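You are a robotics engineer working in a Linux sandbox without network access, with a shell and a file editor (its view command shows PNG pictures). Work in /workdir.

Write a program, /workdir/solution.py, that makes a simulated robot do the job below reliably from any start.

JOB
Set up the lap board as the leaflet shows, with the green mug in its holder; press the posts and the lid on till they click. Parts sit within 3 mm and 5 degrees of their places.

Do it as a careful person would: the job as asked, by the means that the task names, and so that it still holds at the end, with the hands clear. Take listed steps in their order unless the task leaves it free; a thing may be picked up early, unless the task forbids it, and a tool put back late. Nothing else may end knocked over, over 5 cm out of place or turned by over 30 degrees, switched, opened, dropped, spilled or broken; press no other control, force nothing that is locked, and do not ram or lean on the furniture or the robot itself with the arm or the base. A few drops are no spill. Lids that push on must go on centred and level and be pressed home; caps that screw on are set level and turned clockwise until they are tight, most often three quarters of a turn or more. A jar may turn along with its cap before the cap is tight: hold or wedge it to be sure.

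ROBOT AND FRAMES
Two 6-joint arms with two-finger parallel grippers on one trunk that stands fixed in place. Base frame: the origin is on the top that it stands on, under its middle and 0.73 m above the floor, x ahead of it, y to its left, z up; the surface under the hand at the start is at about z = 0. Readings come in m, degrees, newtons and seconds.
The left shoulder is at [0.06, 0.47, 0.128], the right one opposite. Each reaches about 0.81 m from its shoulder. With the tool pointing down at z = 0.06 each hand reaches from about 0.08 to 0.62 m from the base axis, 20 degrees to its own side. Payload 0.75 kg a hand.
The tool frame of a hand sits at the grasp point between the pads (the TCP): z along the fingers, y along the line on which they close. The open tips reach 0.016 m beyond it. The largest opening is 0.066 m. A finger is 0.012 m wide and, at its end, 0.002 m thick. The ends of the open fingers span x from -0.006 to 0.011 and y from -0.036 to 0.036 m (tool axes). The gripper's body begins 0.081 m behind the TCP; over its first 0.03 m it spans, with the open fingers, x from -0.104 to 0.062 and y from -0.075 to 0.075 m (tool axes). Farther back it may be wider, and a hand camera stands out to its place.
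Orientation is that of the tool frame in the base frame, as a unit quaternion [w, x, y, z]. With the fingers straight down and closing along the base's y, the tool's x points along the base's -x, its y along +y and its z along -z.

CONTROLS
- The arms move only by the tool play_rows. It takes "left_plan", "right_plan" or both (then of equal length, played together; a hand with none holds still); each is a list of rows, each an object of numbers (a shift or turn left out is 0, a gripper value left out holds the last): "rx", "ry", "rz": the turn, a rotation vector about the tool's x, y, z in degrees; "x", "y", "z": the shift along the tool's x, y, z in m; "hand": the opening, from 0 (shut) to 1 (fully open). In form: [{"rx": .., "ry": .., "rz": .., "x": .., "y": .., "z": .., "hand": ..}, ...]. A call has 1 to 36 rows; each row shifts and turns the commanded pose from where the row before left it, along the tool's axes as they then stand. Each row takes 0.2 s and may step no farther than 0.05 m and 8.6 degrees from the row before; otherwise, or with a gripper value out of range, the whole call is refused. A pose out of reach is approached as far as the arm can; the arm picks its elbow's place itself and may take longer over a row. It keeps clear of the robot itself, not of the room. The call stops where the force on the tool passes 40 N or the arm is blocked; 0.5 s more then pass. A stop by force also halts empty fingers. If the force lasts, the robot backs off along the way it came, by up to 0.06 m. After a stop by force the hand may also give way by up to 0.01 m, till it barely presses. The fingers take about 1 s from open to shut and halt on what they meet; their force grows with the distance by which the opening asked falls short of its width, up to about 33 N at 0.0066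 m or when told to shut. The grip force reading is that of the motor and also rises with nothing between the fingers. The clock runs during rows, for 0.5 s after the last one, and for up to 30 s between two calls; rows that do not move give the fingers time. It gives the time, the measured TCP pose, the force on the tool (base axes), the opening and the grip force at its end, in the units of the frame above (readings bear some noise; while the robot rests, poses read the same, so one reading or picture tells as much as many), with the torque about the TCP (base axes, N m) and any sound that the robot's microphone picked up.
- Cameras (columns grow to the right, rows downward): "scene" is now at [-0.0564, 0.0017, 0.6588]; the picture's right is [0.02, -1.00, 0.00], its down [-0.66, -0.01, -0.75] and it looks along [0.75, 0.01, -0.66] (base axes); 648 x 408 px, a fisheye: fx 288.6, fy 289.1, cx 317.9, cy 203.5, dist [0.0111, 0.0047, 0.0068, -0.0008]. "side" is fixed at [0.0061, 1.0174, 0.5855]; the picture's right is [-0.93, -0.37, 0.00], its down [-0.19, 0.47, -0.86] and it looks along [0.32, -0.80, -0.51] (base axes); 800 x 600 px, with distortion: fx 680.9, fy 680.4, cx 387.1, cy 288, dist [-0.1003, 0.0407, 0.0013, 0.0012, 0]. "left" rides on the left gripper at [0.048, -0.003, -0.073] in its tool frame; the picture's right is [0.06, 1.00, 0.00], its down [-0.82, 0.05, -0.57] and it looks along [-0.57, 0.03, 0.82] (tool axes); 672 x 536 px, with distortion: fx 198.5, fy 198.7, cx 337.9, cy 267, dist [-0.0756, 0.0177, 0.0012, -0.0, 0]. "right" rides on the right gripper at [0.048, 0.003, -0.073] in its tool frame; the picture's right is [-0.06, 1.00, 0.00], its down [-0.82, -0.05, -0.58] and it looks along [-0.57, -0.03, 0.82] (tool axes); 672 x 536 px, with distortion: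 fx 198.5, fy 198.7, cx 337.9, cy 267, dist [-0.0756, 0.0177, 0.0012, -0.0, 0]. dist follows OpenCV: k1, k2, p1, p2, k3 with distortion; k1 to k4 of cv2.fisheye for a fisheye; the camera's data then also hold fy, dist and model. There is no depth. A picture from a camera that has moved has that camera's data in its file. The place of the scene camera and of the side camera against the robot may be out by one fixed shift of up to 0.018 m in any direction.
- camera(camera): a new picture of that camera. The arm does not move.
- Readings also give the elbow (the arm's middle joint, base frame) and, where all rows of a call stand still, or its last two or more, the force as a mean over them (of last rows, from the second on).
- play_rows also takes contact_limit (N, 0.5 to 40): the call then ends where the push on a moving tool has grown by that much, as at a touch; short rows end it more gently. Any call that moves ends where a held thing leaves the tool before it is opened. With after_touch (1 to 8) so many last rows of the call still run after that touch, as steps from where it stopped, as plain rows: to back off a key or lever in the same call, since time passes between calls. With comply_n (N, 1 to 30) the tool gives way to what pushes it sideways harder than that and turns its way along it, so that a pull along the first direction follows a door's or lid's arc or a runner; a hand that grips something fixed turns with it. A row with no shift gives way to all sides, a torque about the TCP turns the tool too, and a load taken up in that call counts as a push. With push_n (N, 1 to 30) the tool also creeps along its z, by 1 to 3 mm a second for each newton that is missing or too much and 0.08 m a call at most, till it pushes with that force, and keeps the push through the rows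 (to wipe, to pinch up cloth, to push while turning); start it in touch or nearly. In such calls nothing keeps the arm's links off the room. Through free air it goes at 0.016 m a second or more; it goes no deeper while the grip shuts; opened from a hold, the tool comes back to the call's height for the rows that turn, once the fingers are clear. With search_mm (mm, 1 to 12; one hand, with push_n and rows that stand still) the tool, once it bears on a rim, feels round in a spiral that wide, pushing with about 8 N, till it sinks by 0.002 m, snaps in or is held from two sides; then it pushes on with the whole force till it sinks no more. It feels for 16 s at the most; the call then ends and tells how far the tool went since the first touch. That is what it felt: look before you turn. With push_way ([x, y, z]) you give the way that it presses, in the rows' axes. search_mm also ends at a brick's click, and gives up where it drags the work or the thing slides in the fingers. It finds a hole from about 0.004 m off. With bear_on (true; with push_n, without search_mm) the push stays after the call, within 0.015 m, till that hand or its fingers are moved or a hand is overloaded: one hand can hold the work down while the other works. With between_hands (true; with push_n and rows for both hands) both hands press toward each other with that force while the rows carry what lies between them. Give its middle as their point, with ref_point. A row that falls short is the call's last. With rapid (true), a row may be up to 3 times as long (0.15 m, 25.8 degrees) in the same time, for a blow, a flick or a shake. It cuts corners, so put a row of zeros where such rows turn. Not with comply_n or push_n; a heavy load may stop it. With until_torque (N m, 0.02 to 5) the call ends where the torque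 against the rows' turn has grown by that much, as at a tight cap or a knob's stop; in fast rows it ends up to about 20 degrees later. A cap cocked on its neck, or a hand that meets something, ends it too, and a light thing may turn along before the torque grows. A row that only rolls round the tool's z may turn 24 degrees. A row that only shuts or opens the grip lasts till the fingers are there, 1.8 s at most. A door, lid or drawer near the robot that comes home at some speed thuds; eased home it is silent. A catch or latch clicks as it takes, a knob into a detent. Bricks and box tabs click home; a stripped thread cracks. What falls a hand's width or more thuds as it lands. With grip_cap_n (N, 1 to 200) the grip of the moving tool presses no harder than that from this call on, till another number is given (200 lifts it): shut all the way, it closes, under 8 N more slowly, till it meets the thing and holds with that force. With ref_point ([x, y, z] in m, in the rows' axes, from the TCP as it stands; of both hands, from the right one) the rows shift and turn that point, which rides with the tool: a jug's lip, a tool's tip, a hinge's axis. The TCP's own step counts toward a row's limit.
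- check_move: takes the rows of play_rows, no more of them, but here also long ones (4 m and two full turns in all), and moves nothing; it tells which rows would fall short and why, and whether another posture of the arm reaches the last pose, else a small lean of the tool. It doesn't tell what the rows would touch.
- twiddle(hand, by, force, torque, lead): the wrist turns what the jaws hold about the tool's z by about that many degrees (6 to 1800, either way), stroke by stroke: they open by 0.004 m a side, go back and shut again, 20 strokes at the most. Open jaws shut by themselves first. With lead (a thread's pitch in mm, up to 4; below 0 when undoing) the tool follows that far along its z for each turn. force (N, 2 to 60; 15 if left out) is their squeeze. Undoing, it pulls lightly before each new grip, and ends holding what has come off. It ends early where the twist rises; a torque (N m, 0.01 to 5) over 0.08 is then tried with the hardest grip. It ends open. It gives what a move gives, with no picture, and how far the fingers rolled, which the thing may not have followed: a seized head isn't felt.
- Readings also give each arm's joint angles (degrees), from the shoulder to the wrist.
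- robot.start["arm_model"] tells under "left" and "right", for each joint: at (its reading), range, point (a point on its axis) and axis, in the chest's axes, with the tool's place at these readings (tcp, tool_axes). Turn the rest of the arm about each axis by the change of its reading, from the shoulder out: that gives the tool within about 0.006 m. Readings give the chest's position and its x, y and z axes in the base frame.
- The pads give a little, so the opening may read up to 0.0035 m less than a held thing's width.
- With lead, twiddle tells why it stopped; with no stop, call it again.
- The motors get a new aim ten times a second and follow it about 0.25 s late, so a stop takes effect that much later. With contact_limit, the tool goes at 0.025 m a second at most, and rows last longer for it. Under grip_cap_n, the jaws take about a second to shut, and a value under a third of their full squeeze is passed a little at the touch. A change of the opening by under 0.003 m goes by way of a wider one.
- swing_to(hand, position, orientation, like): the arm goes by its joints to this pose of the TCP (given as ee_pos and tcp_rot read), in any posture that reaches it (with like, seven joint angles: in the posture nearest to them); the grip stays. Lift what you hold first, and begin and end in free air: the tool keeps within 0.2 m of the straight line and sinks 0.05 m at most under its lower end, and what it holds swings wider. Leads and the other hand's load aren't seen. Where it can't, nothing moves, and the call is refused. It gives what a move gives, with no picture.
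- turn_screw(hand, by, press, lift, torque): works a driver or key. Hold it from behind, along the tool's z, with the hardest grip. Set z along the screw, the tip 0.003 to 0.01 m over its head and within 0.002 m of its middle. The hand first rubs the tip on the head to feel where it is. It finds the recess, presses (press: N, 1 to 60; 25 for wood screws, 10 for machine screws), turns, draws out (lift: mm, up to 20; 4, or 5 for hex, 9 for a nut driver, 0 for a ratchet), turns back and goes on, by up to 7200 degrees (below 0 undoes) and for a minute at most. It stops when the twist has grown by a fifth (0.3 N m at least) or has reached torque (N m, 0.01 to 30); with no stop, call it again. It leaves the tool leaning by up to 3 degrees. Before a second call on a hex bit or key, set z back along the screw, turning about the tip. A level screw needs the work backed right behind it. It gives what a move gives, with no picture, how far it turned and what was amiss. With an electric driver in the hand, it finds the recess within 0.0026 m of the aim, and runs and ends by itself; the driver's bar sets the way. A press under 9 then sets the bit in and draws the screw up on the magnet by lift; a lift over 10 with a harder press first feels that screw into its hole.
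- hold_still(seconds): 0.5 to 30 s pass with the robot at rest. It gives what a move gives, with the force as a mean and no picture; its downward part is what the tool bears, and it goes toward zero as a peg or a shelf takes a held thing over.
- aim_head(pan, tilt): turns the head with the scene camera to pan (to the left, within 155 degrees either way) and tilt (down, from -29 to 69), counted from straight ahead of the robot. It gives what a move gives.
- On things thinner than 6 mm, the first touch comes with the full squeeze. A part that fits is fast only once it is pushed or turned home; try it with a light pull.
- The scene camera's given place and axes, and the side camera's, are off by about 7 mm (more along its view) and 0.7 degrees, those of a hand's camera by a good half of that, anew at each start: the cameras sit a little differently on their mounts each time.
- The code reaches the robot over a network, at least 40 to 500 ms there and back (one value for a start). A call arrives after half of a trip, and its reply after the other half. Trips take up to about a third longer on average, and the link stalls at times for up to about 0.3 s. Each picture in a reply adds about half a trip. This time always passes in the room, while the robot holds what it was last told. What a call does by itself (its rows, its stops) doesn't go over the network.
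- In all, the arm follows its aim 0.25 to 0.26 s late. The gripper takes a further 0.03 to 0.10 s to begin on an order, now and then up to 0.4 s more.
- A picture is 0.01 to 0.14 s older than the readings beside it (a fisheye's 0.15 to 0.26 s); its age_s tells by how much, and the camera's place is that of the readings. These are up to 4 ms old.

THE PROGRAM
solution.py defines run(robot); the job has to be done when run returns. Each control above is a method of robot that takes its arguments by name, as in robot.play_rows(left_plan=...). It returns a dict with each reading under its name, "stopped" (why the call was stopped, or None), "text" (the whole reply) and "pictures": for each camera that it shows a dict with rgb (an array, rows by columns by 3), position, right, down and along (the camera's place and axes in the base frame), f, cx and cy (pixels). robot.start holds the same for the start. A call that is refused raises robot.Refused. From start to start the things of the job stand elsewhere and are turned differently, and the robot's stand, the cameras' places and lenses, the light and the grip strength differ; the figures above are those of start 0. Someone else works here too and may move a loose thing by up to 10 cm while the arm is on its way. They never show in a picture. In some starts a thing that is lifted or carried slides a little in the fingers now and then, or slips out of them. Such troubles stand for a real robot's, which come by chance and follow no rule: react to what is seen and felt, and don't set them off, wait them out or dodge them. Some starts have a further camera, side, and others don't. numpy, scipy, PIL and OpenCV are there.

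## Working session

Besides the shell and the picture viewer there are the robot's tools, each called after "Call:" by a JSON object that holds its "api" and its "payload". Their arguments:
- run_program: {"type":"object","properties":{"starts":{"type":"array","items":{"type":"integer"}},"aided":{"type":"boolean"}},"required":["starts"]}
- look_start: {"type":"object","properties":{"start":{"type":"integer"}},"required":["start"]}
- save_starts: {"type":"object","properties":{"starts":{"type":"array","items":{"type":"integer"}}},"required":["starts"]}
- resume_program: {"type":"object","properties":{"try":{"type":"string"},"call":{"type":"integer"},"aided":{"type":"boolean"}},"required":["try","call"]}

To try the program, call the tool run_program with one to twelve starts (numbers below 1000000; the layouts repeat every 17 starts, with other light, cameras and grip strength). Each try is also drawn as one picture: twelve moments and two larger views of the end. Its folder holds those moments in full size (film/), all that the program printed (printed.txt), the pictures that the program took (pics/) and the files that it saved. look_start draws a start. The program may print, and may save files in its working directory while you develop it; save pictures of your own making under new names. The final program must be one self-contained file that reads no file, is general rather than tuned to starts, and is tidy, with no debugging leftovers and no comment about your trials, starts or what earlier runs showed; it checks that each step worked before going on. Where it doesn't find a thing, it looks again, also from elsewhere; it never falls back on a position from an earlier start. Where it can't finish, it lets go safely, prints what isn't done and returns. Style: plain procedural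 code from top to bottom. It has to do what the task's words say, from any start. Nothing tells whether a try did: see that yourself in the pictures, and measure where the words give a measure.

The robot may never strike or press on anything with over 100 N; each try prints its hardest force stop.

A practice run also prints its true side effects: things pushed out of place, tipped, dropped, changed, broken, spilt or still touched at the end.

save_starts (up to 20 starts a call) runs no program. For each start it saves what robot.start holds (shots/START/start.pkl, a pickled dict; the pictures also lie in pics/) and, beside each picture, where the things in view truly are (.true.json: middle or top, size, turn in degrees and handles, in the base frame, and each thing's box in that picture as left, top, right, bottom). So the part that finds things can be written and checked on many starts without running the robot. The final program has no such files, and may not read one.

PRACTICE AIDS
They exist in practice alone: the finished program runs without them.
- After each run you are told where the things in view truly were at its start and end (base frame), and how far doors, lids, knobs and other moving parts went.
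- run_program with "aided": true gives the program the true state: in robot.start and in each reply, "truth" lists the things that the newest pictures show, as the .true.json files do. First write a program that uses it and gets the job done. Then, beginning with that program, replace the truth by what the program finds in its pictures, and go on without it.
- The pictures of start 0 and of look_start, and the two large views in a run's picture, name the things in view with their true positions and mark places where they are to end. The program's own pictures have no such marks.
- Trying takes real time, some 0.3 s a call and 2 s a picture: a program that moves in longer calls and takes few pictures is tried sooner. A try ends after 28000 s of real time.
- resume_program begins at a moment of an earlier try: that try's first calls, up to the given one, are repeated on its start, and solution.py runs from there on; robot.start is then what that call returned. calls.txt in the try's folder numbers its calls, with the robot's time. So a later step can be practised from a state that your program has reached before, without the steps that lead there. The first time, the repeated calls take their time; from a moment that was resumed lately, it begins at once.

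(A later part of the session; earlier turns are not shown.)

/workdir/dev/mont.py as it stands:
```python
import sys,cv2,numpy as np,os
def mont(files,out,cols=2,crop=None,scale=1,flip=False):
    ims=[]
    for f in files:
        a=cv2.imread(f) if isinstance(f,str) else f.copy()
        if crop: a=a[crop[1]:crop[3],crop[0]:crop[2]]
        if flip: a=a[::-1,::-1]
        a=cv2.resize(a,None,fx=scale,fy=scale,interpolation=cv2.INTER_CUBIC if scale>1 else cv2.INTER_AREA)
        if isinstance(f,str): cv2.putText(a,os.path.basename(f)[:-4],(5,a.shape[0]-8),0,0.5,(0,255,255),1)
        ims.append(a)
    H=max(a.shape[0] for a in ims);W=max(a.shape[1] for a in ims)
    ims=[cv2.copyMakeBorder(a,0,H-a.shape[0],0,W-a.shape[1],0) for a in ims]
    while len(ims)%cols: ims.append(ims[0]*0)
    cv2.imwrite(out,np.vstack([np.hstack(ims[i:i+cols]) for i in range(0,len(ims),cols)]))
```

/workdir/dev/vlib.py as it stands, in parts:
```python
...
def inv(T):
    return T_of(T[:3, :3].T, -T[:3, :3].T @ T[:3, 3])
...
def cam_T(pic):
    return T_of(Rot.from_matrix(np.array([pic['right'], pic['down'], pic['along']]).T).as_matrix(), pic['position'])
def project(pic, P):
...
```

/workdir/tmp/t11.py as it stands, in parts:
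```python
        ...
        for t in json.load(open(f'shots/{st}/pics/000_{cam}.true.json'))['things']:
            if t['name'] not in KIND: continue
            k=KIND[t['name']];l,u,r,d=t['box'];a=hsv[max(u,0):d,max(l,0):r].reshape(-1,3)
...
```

View /workdir/tmp/a.png

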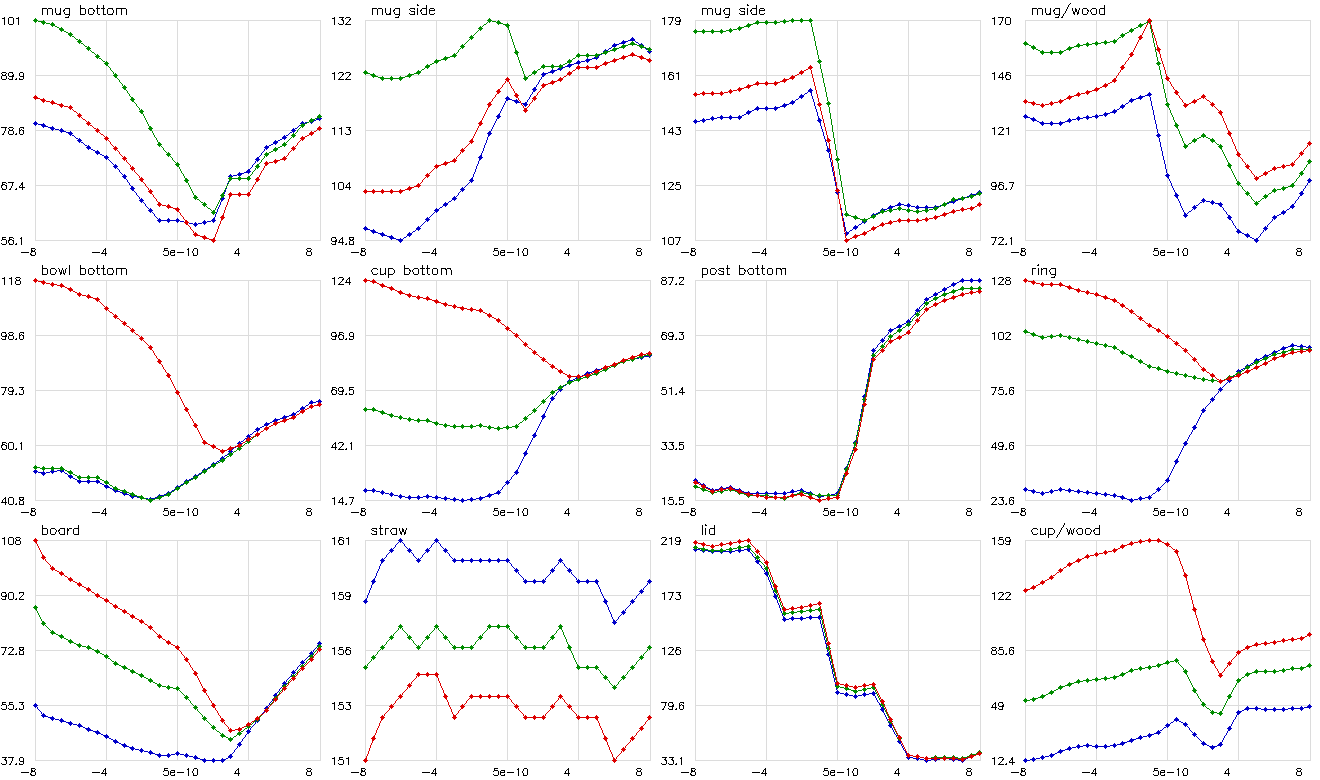

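```bash
cd /workdir; sed -i "s/if t\['name'\] not in KIND: continue/if t['name'] not in KIND or 'box' not in t: continue/" tmp/t11.py; python tmp/t11.py
```

```text
('block', False) 20 [33.97 34.99 35.95] [0.4  0.46 0.47] [ 55.86 119.43 193.21]
('block', True) 16 [35.14 35.62 36.84] [0.4  0.42 0.45] [113.62 134.58 190.23]
('board', False) 33 [33.17 36.22 37.31] [0.35 0.41 0.44] [104.99 172.22 203.94]
('board', True) 17 [36.8  37.24 38.63] [0.39 0.42 0.44] [141.9  170.71 225.07]
('bowl', False) 27 [2.06 2.84 3.24] [0.81 0.86 0.89] [ 91.19 131.97 180.45]
('bowl', True) 17 [1.85 2.54 3.35] [0.81 0.83 0.86] [117.34 132.87 185.52]
('cup', False) 20 [19.57 21.97 23.07] [0.81 0.93 0.99] [109.16 133.41 163.77]
('cup', True) 17 [21.59 22.74 23.76] [0.85 0.87 0.97] [113.15 137.14 186.46]
('lid', False) 18 [ 28.5  115.88 247.26] [0.01 0.01 0.39] [ 93.52 174.04 236.18]
('lid', True) 17 [ 67.52 211.06 220.89] [0.01 0.04 0.06] [148.66 199.13 256.82]
('mug', False) 24 [ 90.5  106.09 112.91] [0.14 0.23 0.33] [ 64.41 111.62 147.48]
('mug', True) 17 [109.53 117.29 128.63] [0.21 0.23 0.3 ] [ 71.16 119.32 158.38]
('pad', False) 19 [219.34 220.35 220.76] [0.66 0.73 0.75] [ 88.37 144.12 178.7 ]
('pad', True) 17 [219.86 220.34 220.61] [0.72 0.76 0.78] [132.8  156.05 216.16]
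('post', False) 57 [ 17.37  52.12 335.82] [0.02 0.05 0.16] [ 19.63  31.28 110.81]
('post', True) 49 [ 20.37 207.26 329.31] [0.02 0.05 0.14] [21.51 31.05 57.79]
('ring', False) 23 [43.63 44.92 46.19] [0.74 0.84 0.87] [ 77.46 134.05 206.32]
('ring', True) 17 [45.65 46.57 47.35] [0.76 0.8  0.84] [110.37 135.77 184.58]
('spoon', False) 29 [ 25.94 176.96 242.82] [0.02 0.04 0.2 ] [ 16.03  43.9  119.24]
('spoon', True) 17 [ 38.4  219.35 240.13] [0.03 0.06 0.13] [30.28 38.21 48.27]
('straw', False) 16 [337.38 338.86 342.05] [0.4  0.42 0.44] [111.25 139.14 166.49]
('straw', True) 15 [329.35 332.87 336.28] [0.3  0.33 0.36] [118.26 142.71 184.58]
('table', 1) 17 [ 41.39 203.79 208.98] [0.03 0.07 0.1 ] [110.27 132.66 197.97]
```

View /workdir/tmp/a.png

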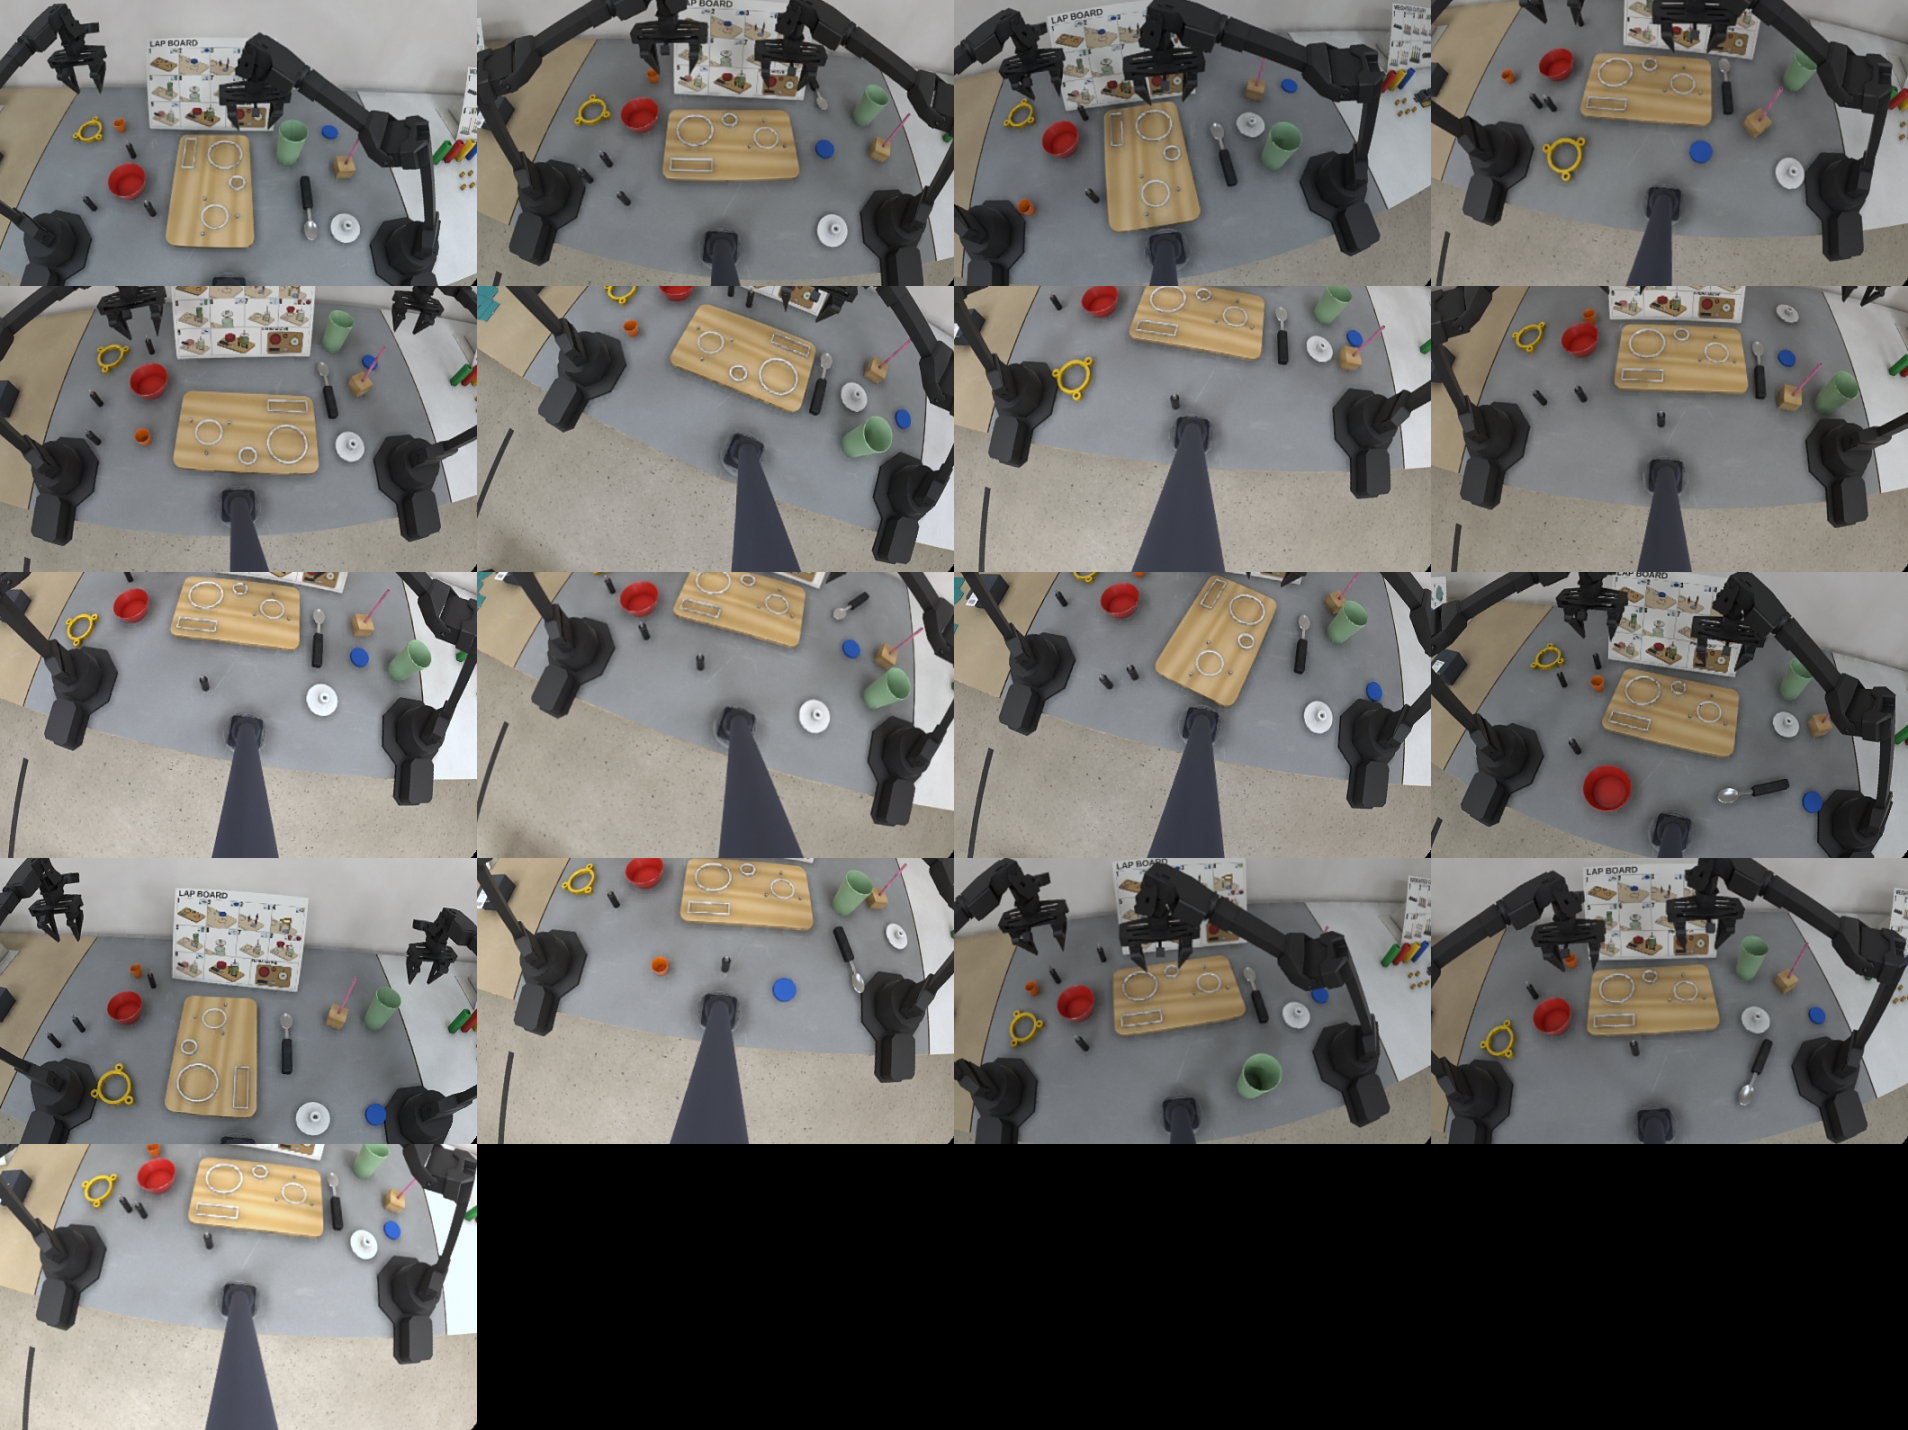

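```bash
mkdir -p /workdir/src; cd /workdir; cat > src/a_base.py <<'EOF'
"""Sets up the lap board: pad, posts, ring, mug, lid, straw, pill cup, bowl and spoon.

The scene camera finds the things. The hand cameras calibrate the arms on the board, and then
measure each part before it is gripped, in the fingers and in its place.
Lengths are in mm and angles in degrees, except in the robot's own calls.
"""
from types import SimpleNamespace as Record

import cv2
import numpy as np
from numpy.linalg import inv, norm
from scipy.optimize import least_squares
from scipy.spatial.transform import Rotation


class Trouble(Exception):
    """A step did not go as it should."""


# ---------------------------------------------------------------- poses

def pose(x=0, y=0, z=0, rx=0, ry=0, rz=0):
    """The 4 x 4 pose with this shift and rotation vector; arrays give arrays of poses."""
    v = np.stack(np.broadcast_arrays(x, y, z, rx, ry, rz), -1).astype(float)
    T = np.tile(np.eye(4), v.shape[:-1] + (1, 1))
    turns = Rotation.from_rotvec(v[..., 3:].reshape(-1, 3), degrees=True)
    T[..., :3, :3] = turns.as_matrix().reshape(v.shape[:-1] + (3, 3))
    T[..., :3, 3] = v[..., :3]
    return T


def unpose(T):
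    """The shift and the rotation vector of a pose."""
    return np.r_[T[:3, 3], Rotation.from_matrix(T[:3, :3]).as_rotvec(degrees=True)]


def apply(T, points):
    return np.atleast_2d(points) @ np.swapaxes(T[..., :3, :3], -1, -2) + T[..., None, :3, 3]


def unit(v):
    return v / (norm(v, axis=-1, keepdims=True) + 1e-12)


def dot(a, b):
    return (a * b).sum(-1)


def angle(a, b):
    return np.degrees(np.arccos(np.clip(dot(a, b), -1, 1)))


def ramp(value, zero, one):
    return np.clip((value - zero) / (one - zero), 0, 1)


# ---------------------------------------------------------------- shapes

# Colours as hue, its tolerance, and the least and most saturation.
HUES = dict(wood=(36, 9, 0.2, 0.62), yellow=(46, 7, 0.56, 1), orange=(22, 9, 0.52, 1), red=(1, 10, 0.3, 1),
            blue=(220, 15, 0.35, 1), green=(115, 35, 0.11, 0.7), pink=(333, 14, 0.18, 0.7))
RGB = dict(table=(130, 130, 130), unseen=(100, 100, 100), steel=(170, 170, 170), white=(225, 225, 225),
           black=(36, 36, 36), wood=(205, 170, 115), yellow=(205, 170, 35), orange=(200, 90, 20),
           red=(160, 28, 25), blue=(35, 75, 160), green=(120, 165, 120), pink=(190, 100, 135))
COLOUR = Record(**{name: i for i, name in enumerate(RGB)})
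PALETTE = np.array(list(RGB.values()), float)


def swept(colours, profile, at=(0, 0), half=(0, 0), n=64):
    """A profile of (radius, height) swept round a point or, with half, round a rectangle."""
    r, z = np.array(profile, float).T
    if half[0]:
        a = np.radians(np.add.outer([0, 90, 180, 270], np.linspace(0, 90, n // 4))).ravel()
    else:
        a = np.arange(n) * 2 * np.pi / n
    corners = np.repeat([[1, 1], [-1, 1], [-1, -1], [1, -1]], n // 4, 0) * half
    xy = (corners[:, None] * (r > 0)[:, None] + np.c_[np.cos(a), np.sin(a)][:, None] * r[:, None]) + at
    return colours, np.dstack([xy, np.tile(z, (n, 1))])


def solid(colour, profile, **where):
    return swept(colour, [(0, profile[0][1])] + profile + [(0, profile[-1][1])], **where)


def hoop(colours, profile, **where):
    return swept(colours, profile[-1:] + profile + profile[:1], **where)


def mesh(*pieces):
    """Corners, four-sided faces, and edges (two corners and two faces each) of swept pieces."""
    corners, faces, edges, colours, piece = [], [], [], [], []
    for k, (names, grid) in enumerate(pieces):
        n, m = grid.shape[:2]
        v = sum(map(len, corners)) + np.arange(n * m).reshape(n, m)
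        f = sum(map(len, faces)) + np.arange(n * (m - 1)).reshape(n, m - 1)
        w = np.roll(v, -1, 0)
        corners.append(grid.reshape(-1, 3))
        faces.append(np.stack([v[:, :-1], w[:, :-1], w[:, 1:], v[:, 1:]], -1).reshape(-1, 4))
        edges.append(np.stack([v[:, :-1], v[:, 1:], f, np.roll(f, 1, 0)], -1).reshape(-1, 4))
        edges.append(np.stack([v[:, 1:-1], w[:, 1:-1], f[:, :-1], f[:, 1:]], -1).reshape(-1, 4))
        colours.append(np.resize([getattr(COLOUR, name) for name in names.split()], f.size))
        piece.append(np.full(f.size, k))
    return Record(corners=np.vstack(corners), faces=np.vstack(faces), edges=np.vstack(edges),
                  colours=np.concatenate(colours), piece=np.concatenate(piece))


def spread_points(shape, count, colour=None):
    """Points spread evenly over a mesh's faces of one colour; the first is the most central."""
    faces = shape.faces if colour is None else shape.faces[shape.colours == colour]
    quads = shape.corners[faces]
    s, t = np.meshgrid(np.linspace(0, 1, 3), np.linspace(0, 1, 17))
    shares = np.stack([(1 - s) * (1 - t), s * (1 - t), s * t, (1 - s) * t], -1).reshape(-1, 4)
    points = (shares @ quads).reshape(-1, 3)
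    chosen = [norm(points - (points.min(0) + points.max(0)) / 2, axis=1).argmin()]
    far = np.full(len(points), np.inf)
    while len(chosen) < count:
        far = np.minimum(far, norm(points - points[chosen[-1]], axis=1))
        chosen.append(far.argmax())
    return points[chosen]


def fingers(opening):
    """The two fingers in the tool's frame: their ends exactly, the rest generously."""
    pieces = []
    for side in (1, -1):
        for colour, cuts in (('black', [(-45, -21.1, 21.4, 4.9, 26), (16, -1.6, 8.4, 0, 1.8)]),
                             ('unseen', [(-80, -20, 22, 4, 45), (-42, -22, 22, 4.2, 46), (-22, -9, 17, 4, 42),
                                         (-12, -6, 13, 4, 14)])):
            grid = np.array([[(x0, y0, z), (x1, y0, z), (x1, y1, z), (x0, y1, z)] for z, x0, x1, y0, y1 in cuts])
            ends = np.tile(grid.mean(1, keepdims=True), (1, 4, 1))
            grid = np.concatenate([ends[:1], grid, ends[-1:]]).swapaxes(0, 1)
            pieces.append((colour, ((grid + [0, opening / 2, 0]) * [1, side, 1])[::side]))
    return mesh(*pieces)


EOF
cat > src/b_things.py <<'EOF'
# ---------------------------------------------------------------- the things

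TOP = 18
HOLDER, CUP_RIM, BOWL_RIM, SLOT = (98, 12), (-2, 70), (-100, 35), (-105, -72)
LUGS = [(57 * np.cos(a), 57 * np.sin(a)) for a in np.radians([90, 210, 330])]


def rim(at, inner, outer, height):
    top = TOP + height
    profile = [(outer, TOP), (outer, top - 0.6), (outer - 0.6, top), (inner + 1.75, top), (inner, top - 1.75),
               (inner, TOP)]
    return hoop('unseen unseen white white white unseen unseen', profile, at=at)


def kind(colour, pieces, bulk, period=0, lying=()):
    """A kind of thing. Its bulk is a list of rounded boxes: x, y, half length, half width, radius, foot, top.
    It looks the same when turned by period (0: by any angle), and may lie tipped by the angles in lying."""
    shape, colour = mesh(*pieces), getattr(COLOUR, colour)
    return Record(colour=colour, shape=shape, bulk=np.array(bulk, float), period=period, lying=lying,
                  marks=spread_points(shape, 48, colour), skin=spread_points(shape, 70))


KINDS = dict(
    board=kind('wood', [solid('wood', [(23, 0), (25, 2), (25, TOP)], half=(155, 85), n=32),
                        rim(BOWL_RIM, 46.5, 51, 8), rim(CUP_RIM, 17.35, 21.8, 9), rim(HOLDER, 30.3, 34.7, 5),
                        hoop('unseen unseen white unseen unseen', [(2.3, TOP), (2.3, 25.8), (0.1, 25.8), (0.1, TOP)],
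                             at=SLOT, half=(52.4, 15.05), n=8)],
               [(0, 0, 155, 85, 25, 0, TOP)], period=360),
    leaflet=kind('white', [('white', apply(pose(ry=27), solid('white', [(0.5, 0), (0.5, 297)],
                                                               half=(1, 210), n=8)[1]))],
                 [(110 + z / 4, 0, 100 - z / 4, 205, 10, 0, z + 12) for z in range(0, 270, 20)], period=360),
    block=kind('wood', [solid('wood', [(2, 0), (2, 45)], half=(24, 24), n=12)], [(0, 0, 24, 24, 2, 0, 45)], period=90),
    bowl=kind('red', [solid('red', [(43, 0), (56, 45)])],
              [(0, 0, 0, 0, 50, 0, 23), (0, 0, 0, 0, 56, 23, 46)], lying=[180]),
    mug=kind('green', [solid('green', [(31.5, 0), (41, 125)])],
             [(0, 0, 0, 0, 36, 0, 60), (0, 0, 0, 0, 41, 60, 125)], lying=[85.6, 180]),
    ring=kind('yellow', [hoop('yellow', [(47.3, 0), (47.3, 16), (40, 16), (38, 14), (38, 2), (40, 0)])]
              + [solid('yellow', [(11.4, 0), (11.4, 16)], at=at, n=32) for at in LUGS],
              [(0, 0, 0, 0, 48, 0, 16)] + [(*at, 0, 0, 12, 0, 16) for at in LUGS], period=120),
    pad=kind('blue', [solid('blue', [(28.7, 0), (28.7, 11)])], [(0, 0, 0, 0, 29, 0, 11)]),
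    cup=kind('orange', [solid('orange', [(15, 0), (19.8, 37.5)])], [(0, 0, 0, 0, 20, 0, 38)], lying=[82.6, 180]),
    straw=kind('pink', [solid('pink', [(3.85, 0), (3.85, 190)], n=24)], [(0, 0, 0, 0, 5, 0, 190)], lying=[90]),
    lid=kind('white', [solid('white', [(37, 0), (38, 7), (42.3, 7), (42.3, 10), (12, 10), (12, 31)])],
             [(0, 0, 0, 0, 43, 0, 10), (0, 0, 0, 0, 12, 0, 31)], lying=[180, 145]),
    spoon=kind('black', [solid('black', [(0.1, 0), (2.8, 1.2), (4, 4), (4, 20), (2.8, 22.8), (0.1, 24)],
                               half=(45.5, 8.8), n=16),
                         solid('steel', [(0.5, 11), (0.5, 13)], at=(70, 0), half=(20, 4), n=8),
                         ('steel', solid('steel', [(10, 6), (18, 13)], n=24)[1] * [1.5, 1, 1] + [112, 0, 0])],
               [(0, 0, 46, 9, 4, 0, 25), (95, 0, 27, 0, 18, 0, 16)], period=360),
    post=kind('black', [solid('black', [(9.8, 0), (9.8, 56)], n=32),
                        solid('steel', [(4, 56), (4, 72), (2, 79)], n=12)],
              [(0, 0, 0, 0, 10, 0, 57), (0, 0, 0, 0, 5, 0, 79)], lying=[90]))


EOF
cat > src/c_arm.py <<'EOF'
# ---------------------------------------------------------------- the arms' geometry

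SIDES = dict(left=1, right=-1)
LOWEST = np.array([-170, -98, 26, -165, 12, -170])
HIGHEST = np.array([170, 66, 172, 165, 122, 170])
UPPER_ARM, FOREARM, HAND = np.hypot(60, 300), 300, 199.7
PINCH = np.array([3.4, 0, 11])

# Balls (x, y, z, radius) that cover a finger, the rest of the hand, the forearm and the upper arm.
FINGER_BALLS = np.array([(0, 1, 14, 2), (7, 1, 14, 2), (-2, 3.5, 5, 3.5), (8, 3.5, 5, 3.5), (-4, 6.5, -5, 5),
                         (8, 6.5, -5, 5), (-6, 9.5, -17, 8), (9, 9.5, -17, 8), (-7, 18, -36, 15), (7, 18, -36, 15),
                         (3, 29, -42, 18), (2, 24, -64, 23)])
HAND_BALLS = np.array([(x, y, -96, 22) for x in (-15, 15) for y in (-60, -30, 0, 30, 60)]
                      + [(52, 0, -80, 17), (-80, 0, -112, 31), (-45, 0, -130, 22), (0, 0, -135, 35),
                         (0, 0, -168, 38), (0, 0, -200, 38)])
FOREARM_BALLS = np.array([(0, 0, z, 25 if 90 < z < 170 else 45) for z in range(0, 290, 35)])
UPPER_BALLS = np.array([(0, 0, z, 48 if z < 50 or z > 250 else 30) for z in range(0, 310, 50)])

# The arms' bases, the head's pole and the wall, as rounded boxes.
FIXTURES = np.array([(60, y, 0, 0, r, 0, top) for y in (470, -470) for r, top in ((108, 12), (74, 85), (62, 170))]
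                    + [(-70, y, 50, 35, 10, 0, 70) for y in (470, -470)]
                    + [(0, 0, 35, 35, 15, 0, 75), (-25, 0, 25, 0, 30, 0, 700), (900, 0, 100, 2000, 1, 0, 2000)], float)


def shoulder(arm):
    return np.array([60, 470 * SIDES[arm.name], 128])


def links(arm, q):
    """The poses of the upper arm, the forearm and the tool at joint angles q."""
    q = np.moveaxis(np.asarray(q, float), -1, 0)
    upper = pose(*shoulder(arm), rz=q[0]) @ pose(ry=q[1])
    fore = upper @ pose(60, 0, 300, ry=q[2])
    return upper, fore, fore @ pose(z=FOREARM, rz=q[3]) @ pose(ry=q[4]) @ pose(z=HAND, rz=q[5])


def joints(arm):
    return arm.reading + arm.offsets


def tool(arm, q=None):
    return links(arm, joints(arm) if q is None else q)[2]


def solve_joints(arm, T):
    """The joint angles for tool poses T; a pose out of reach gives a straight elbow."""
    x, y, z = np.moveaxis(T[..., :3, 3] - HAND * T[..., :3, 2] - shoulder(arm), -1, 0)
    far = np.clip(np.sqrt(x * x + y * y + z * z), 10, UPPER_ARM + FOREARM - 0.01)
    bend = np.arccos((far ** 2 - UPPER_ARM ** 2 - FOREARM ** 2) / (2 * UPPER_ARM * FOREARM))
    rise = np.arccos((far ** 2 + UPPER_ARM ** 2 - FOREARM ** 2) / (2 * far * UPPER_ARM))
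    crook = np.arctan2(60, 300)
    q = np.degrees([np.arctan2(y, x), np.arctan2(np.hypot(x, y), z) - rise - crook, bend + crook])
    M = inv(pose(rz=q[0]) @ pose(ry=q[1] + q[2])) @ T
    wrist = np.degrees([np.arctan2(M[..., 1, 2], M[..., 0, 2]), np.arccos(np.clip(M[..., 2, 2], -1, 1)),
                        np.arctan2(M[..., 2, 1], -M[..., 2, 0])])
    return np.stack([*q, *wrist], -1)


def leeway(arm, q):
    """How far the joints stay inside their ranges."""
    return np.minimum(q - arm.offsets - LOWEST, HIGHEST - q + arm.offsets).min(-1)


def jacobian(arm, q, point):
    """How a point of the tool shifts, and how the tool turns, for a degree of each joint."""
    T, moved = tool(arm, q), tool(arm, q + 0.01 * np.eye(6))
    turns = Rotation.from_matrix(moved[:, :3, :3] @ T[:3, :3].T).as_rotvec(degrees=True)
    return np.c_[apply(moved, point)[:, 0] - apply(T, point), turns].T / 0.01


def arm_balls(arm, q, opening):
    """The middles and radii of the balls that cover an arm, the fingers' first."""
    finger = FINGER_BALLS + [0, opening / 2, 0, 0]
    groups = np.vstack([finger, finger * [1, -1, 1, 1], HAND_BALLS]), FOREARM_BALLS, UPPER_BALLS
    middles = [apply(T, balls[:, :3]) for T, balls in zip(links(arm, q)[::-1], groups)]
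    return np.concatenate(middles, -2), np.vstack(groups)[:, 3]


EOF
cat > tmp/t12.py <<'EOF'
import sys,pickle; sys.path.insert(0,'dev')
for f in 'a_base b_things c_arm'.split(): exec(open(f'src/{f}.py').read())
import vlib
from mont import mont
L=pickle.load(open('runs/006_start0/log.pkl','rb'));ims=[]
def overlay(pic,r):
    im=np.ascontiguousarray(pic['rgb'][...,::-1]);im=cv2.resize(im,None,fx=2,fy=2);C=vlib.cam_T(pic);C[:3,3]*=1000
    for h in SIDES:
        arm=Record(name=h);s=-SIDES[h];q=np.array(r[h+'_joint angles'])[[0,1,3,4,5,6]]*[s,1,1,s,1,s]
        m,rad=arm_balls(arm,q,66);P=apply(inv(C),m)
        for u,p,rr in zip(vlib.project(pic,P),P,rad): cv2.circle(im,tuple((u*2).astype(int).tolist()),int(2*rr*pic['f']/norm(p)),(0,255,255),1)
    for x,y,a,b,rr,z0,z1 in FIXTURES[:-1]:
        g=swept('',[(rr,z0),(rr,z1)],(x,y),(a,b),32)[1]
        for k in (0,1): cv2.polylines(im,[(vlib.project(pic,apply(inv(C),g[:,k]))*2).astype(np.int32)],True,(0,0,255))
    for ln in (np.linspace([800,-650,0],[800,650,0]),np.linspace([-100,650,0],[800,650,0]),np.linspace([-100,-650,0],[800,-650,0]),np.linspace([-100,-650,0],[-100,650,0])): cv2.polylines(im,[(vlib.project(pic,apply(inv(C),ln))*2).astype(np.int32)],False,(255,0,0))
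    return im
G=[r for t,r,c in L if t=='gripper']
s=pickle.load(open('shots/7/start.pkl','rb'));s2=pickle.load(open('shots/3/start.pkl','rb'))
mont([overlay(G[i]['pictures']['side'],G[i])[:,200:] for i in (1,3)]+[overlay(a['pictures']['scene'],a) for a in (s,s2)],'tmp/a.png',2,scale=.7)
EOF
time python tmp/t12.py
```

```text
real	0m1.057s
user	0m1.049s
sys	0m0.143s
```

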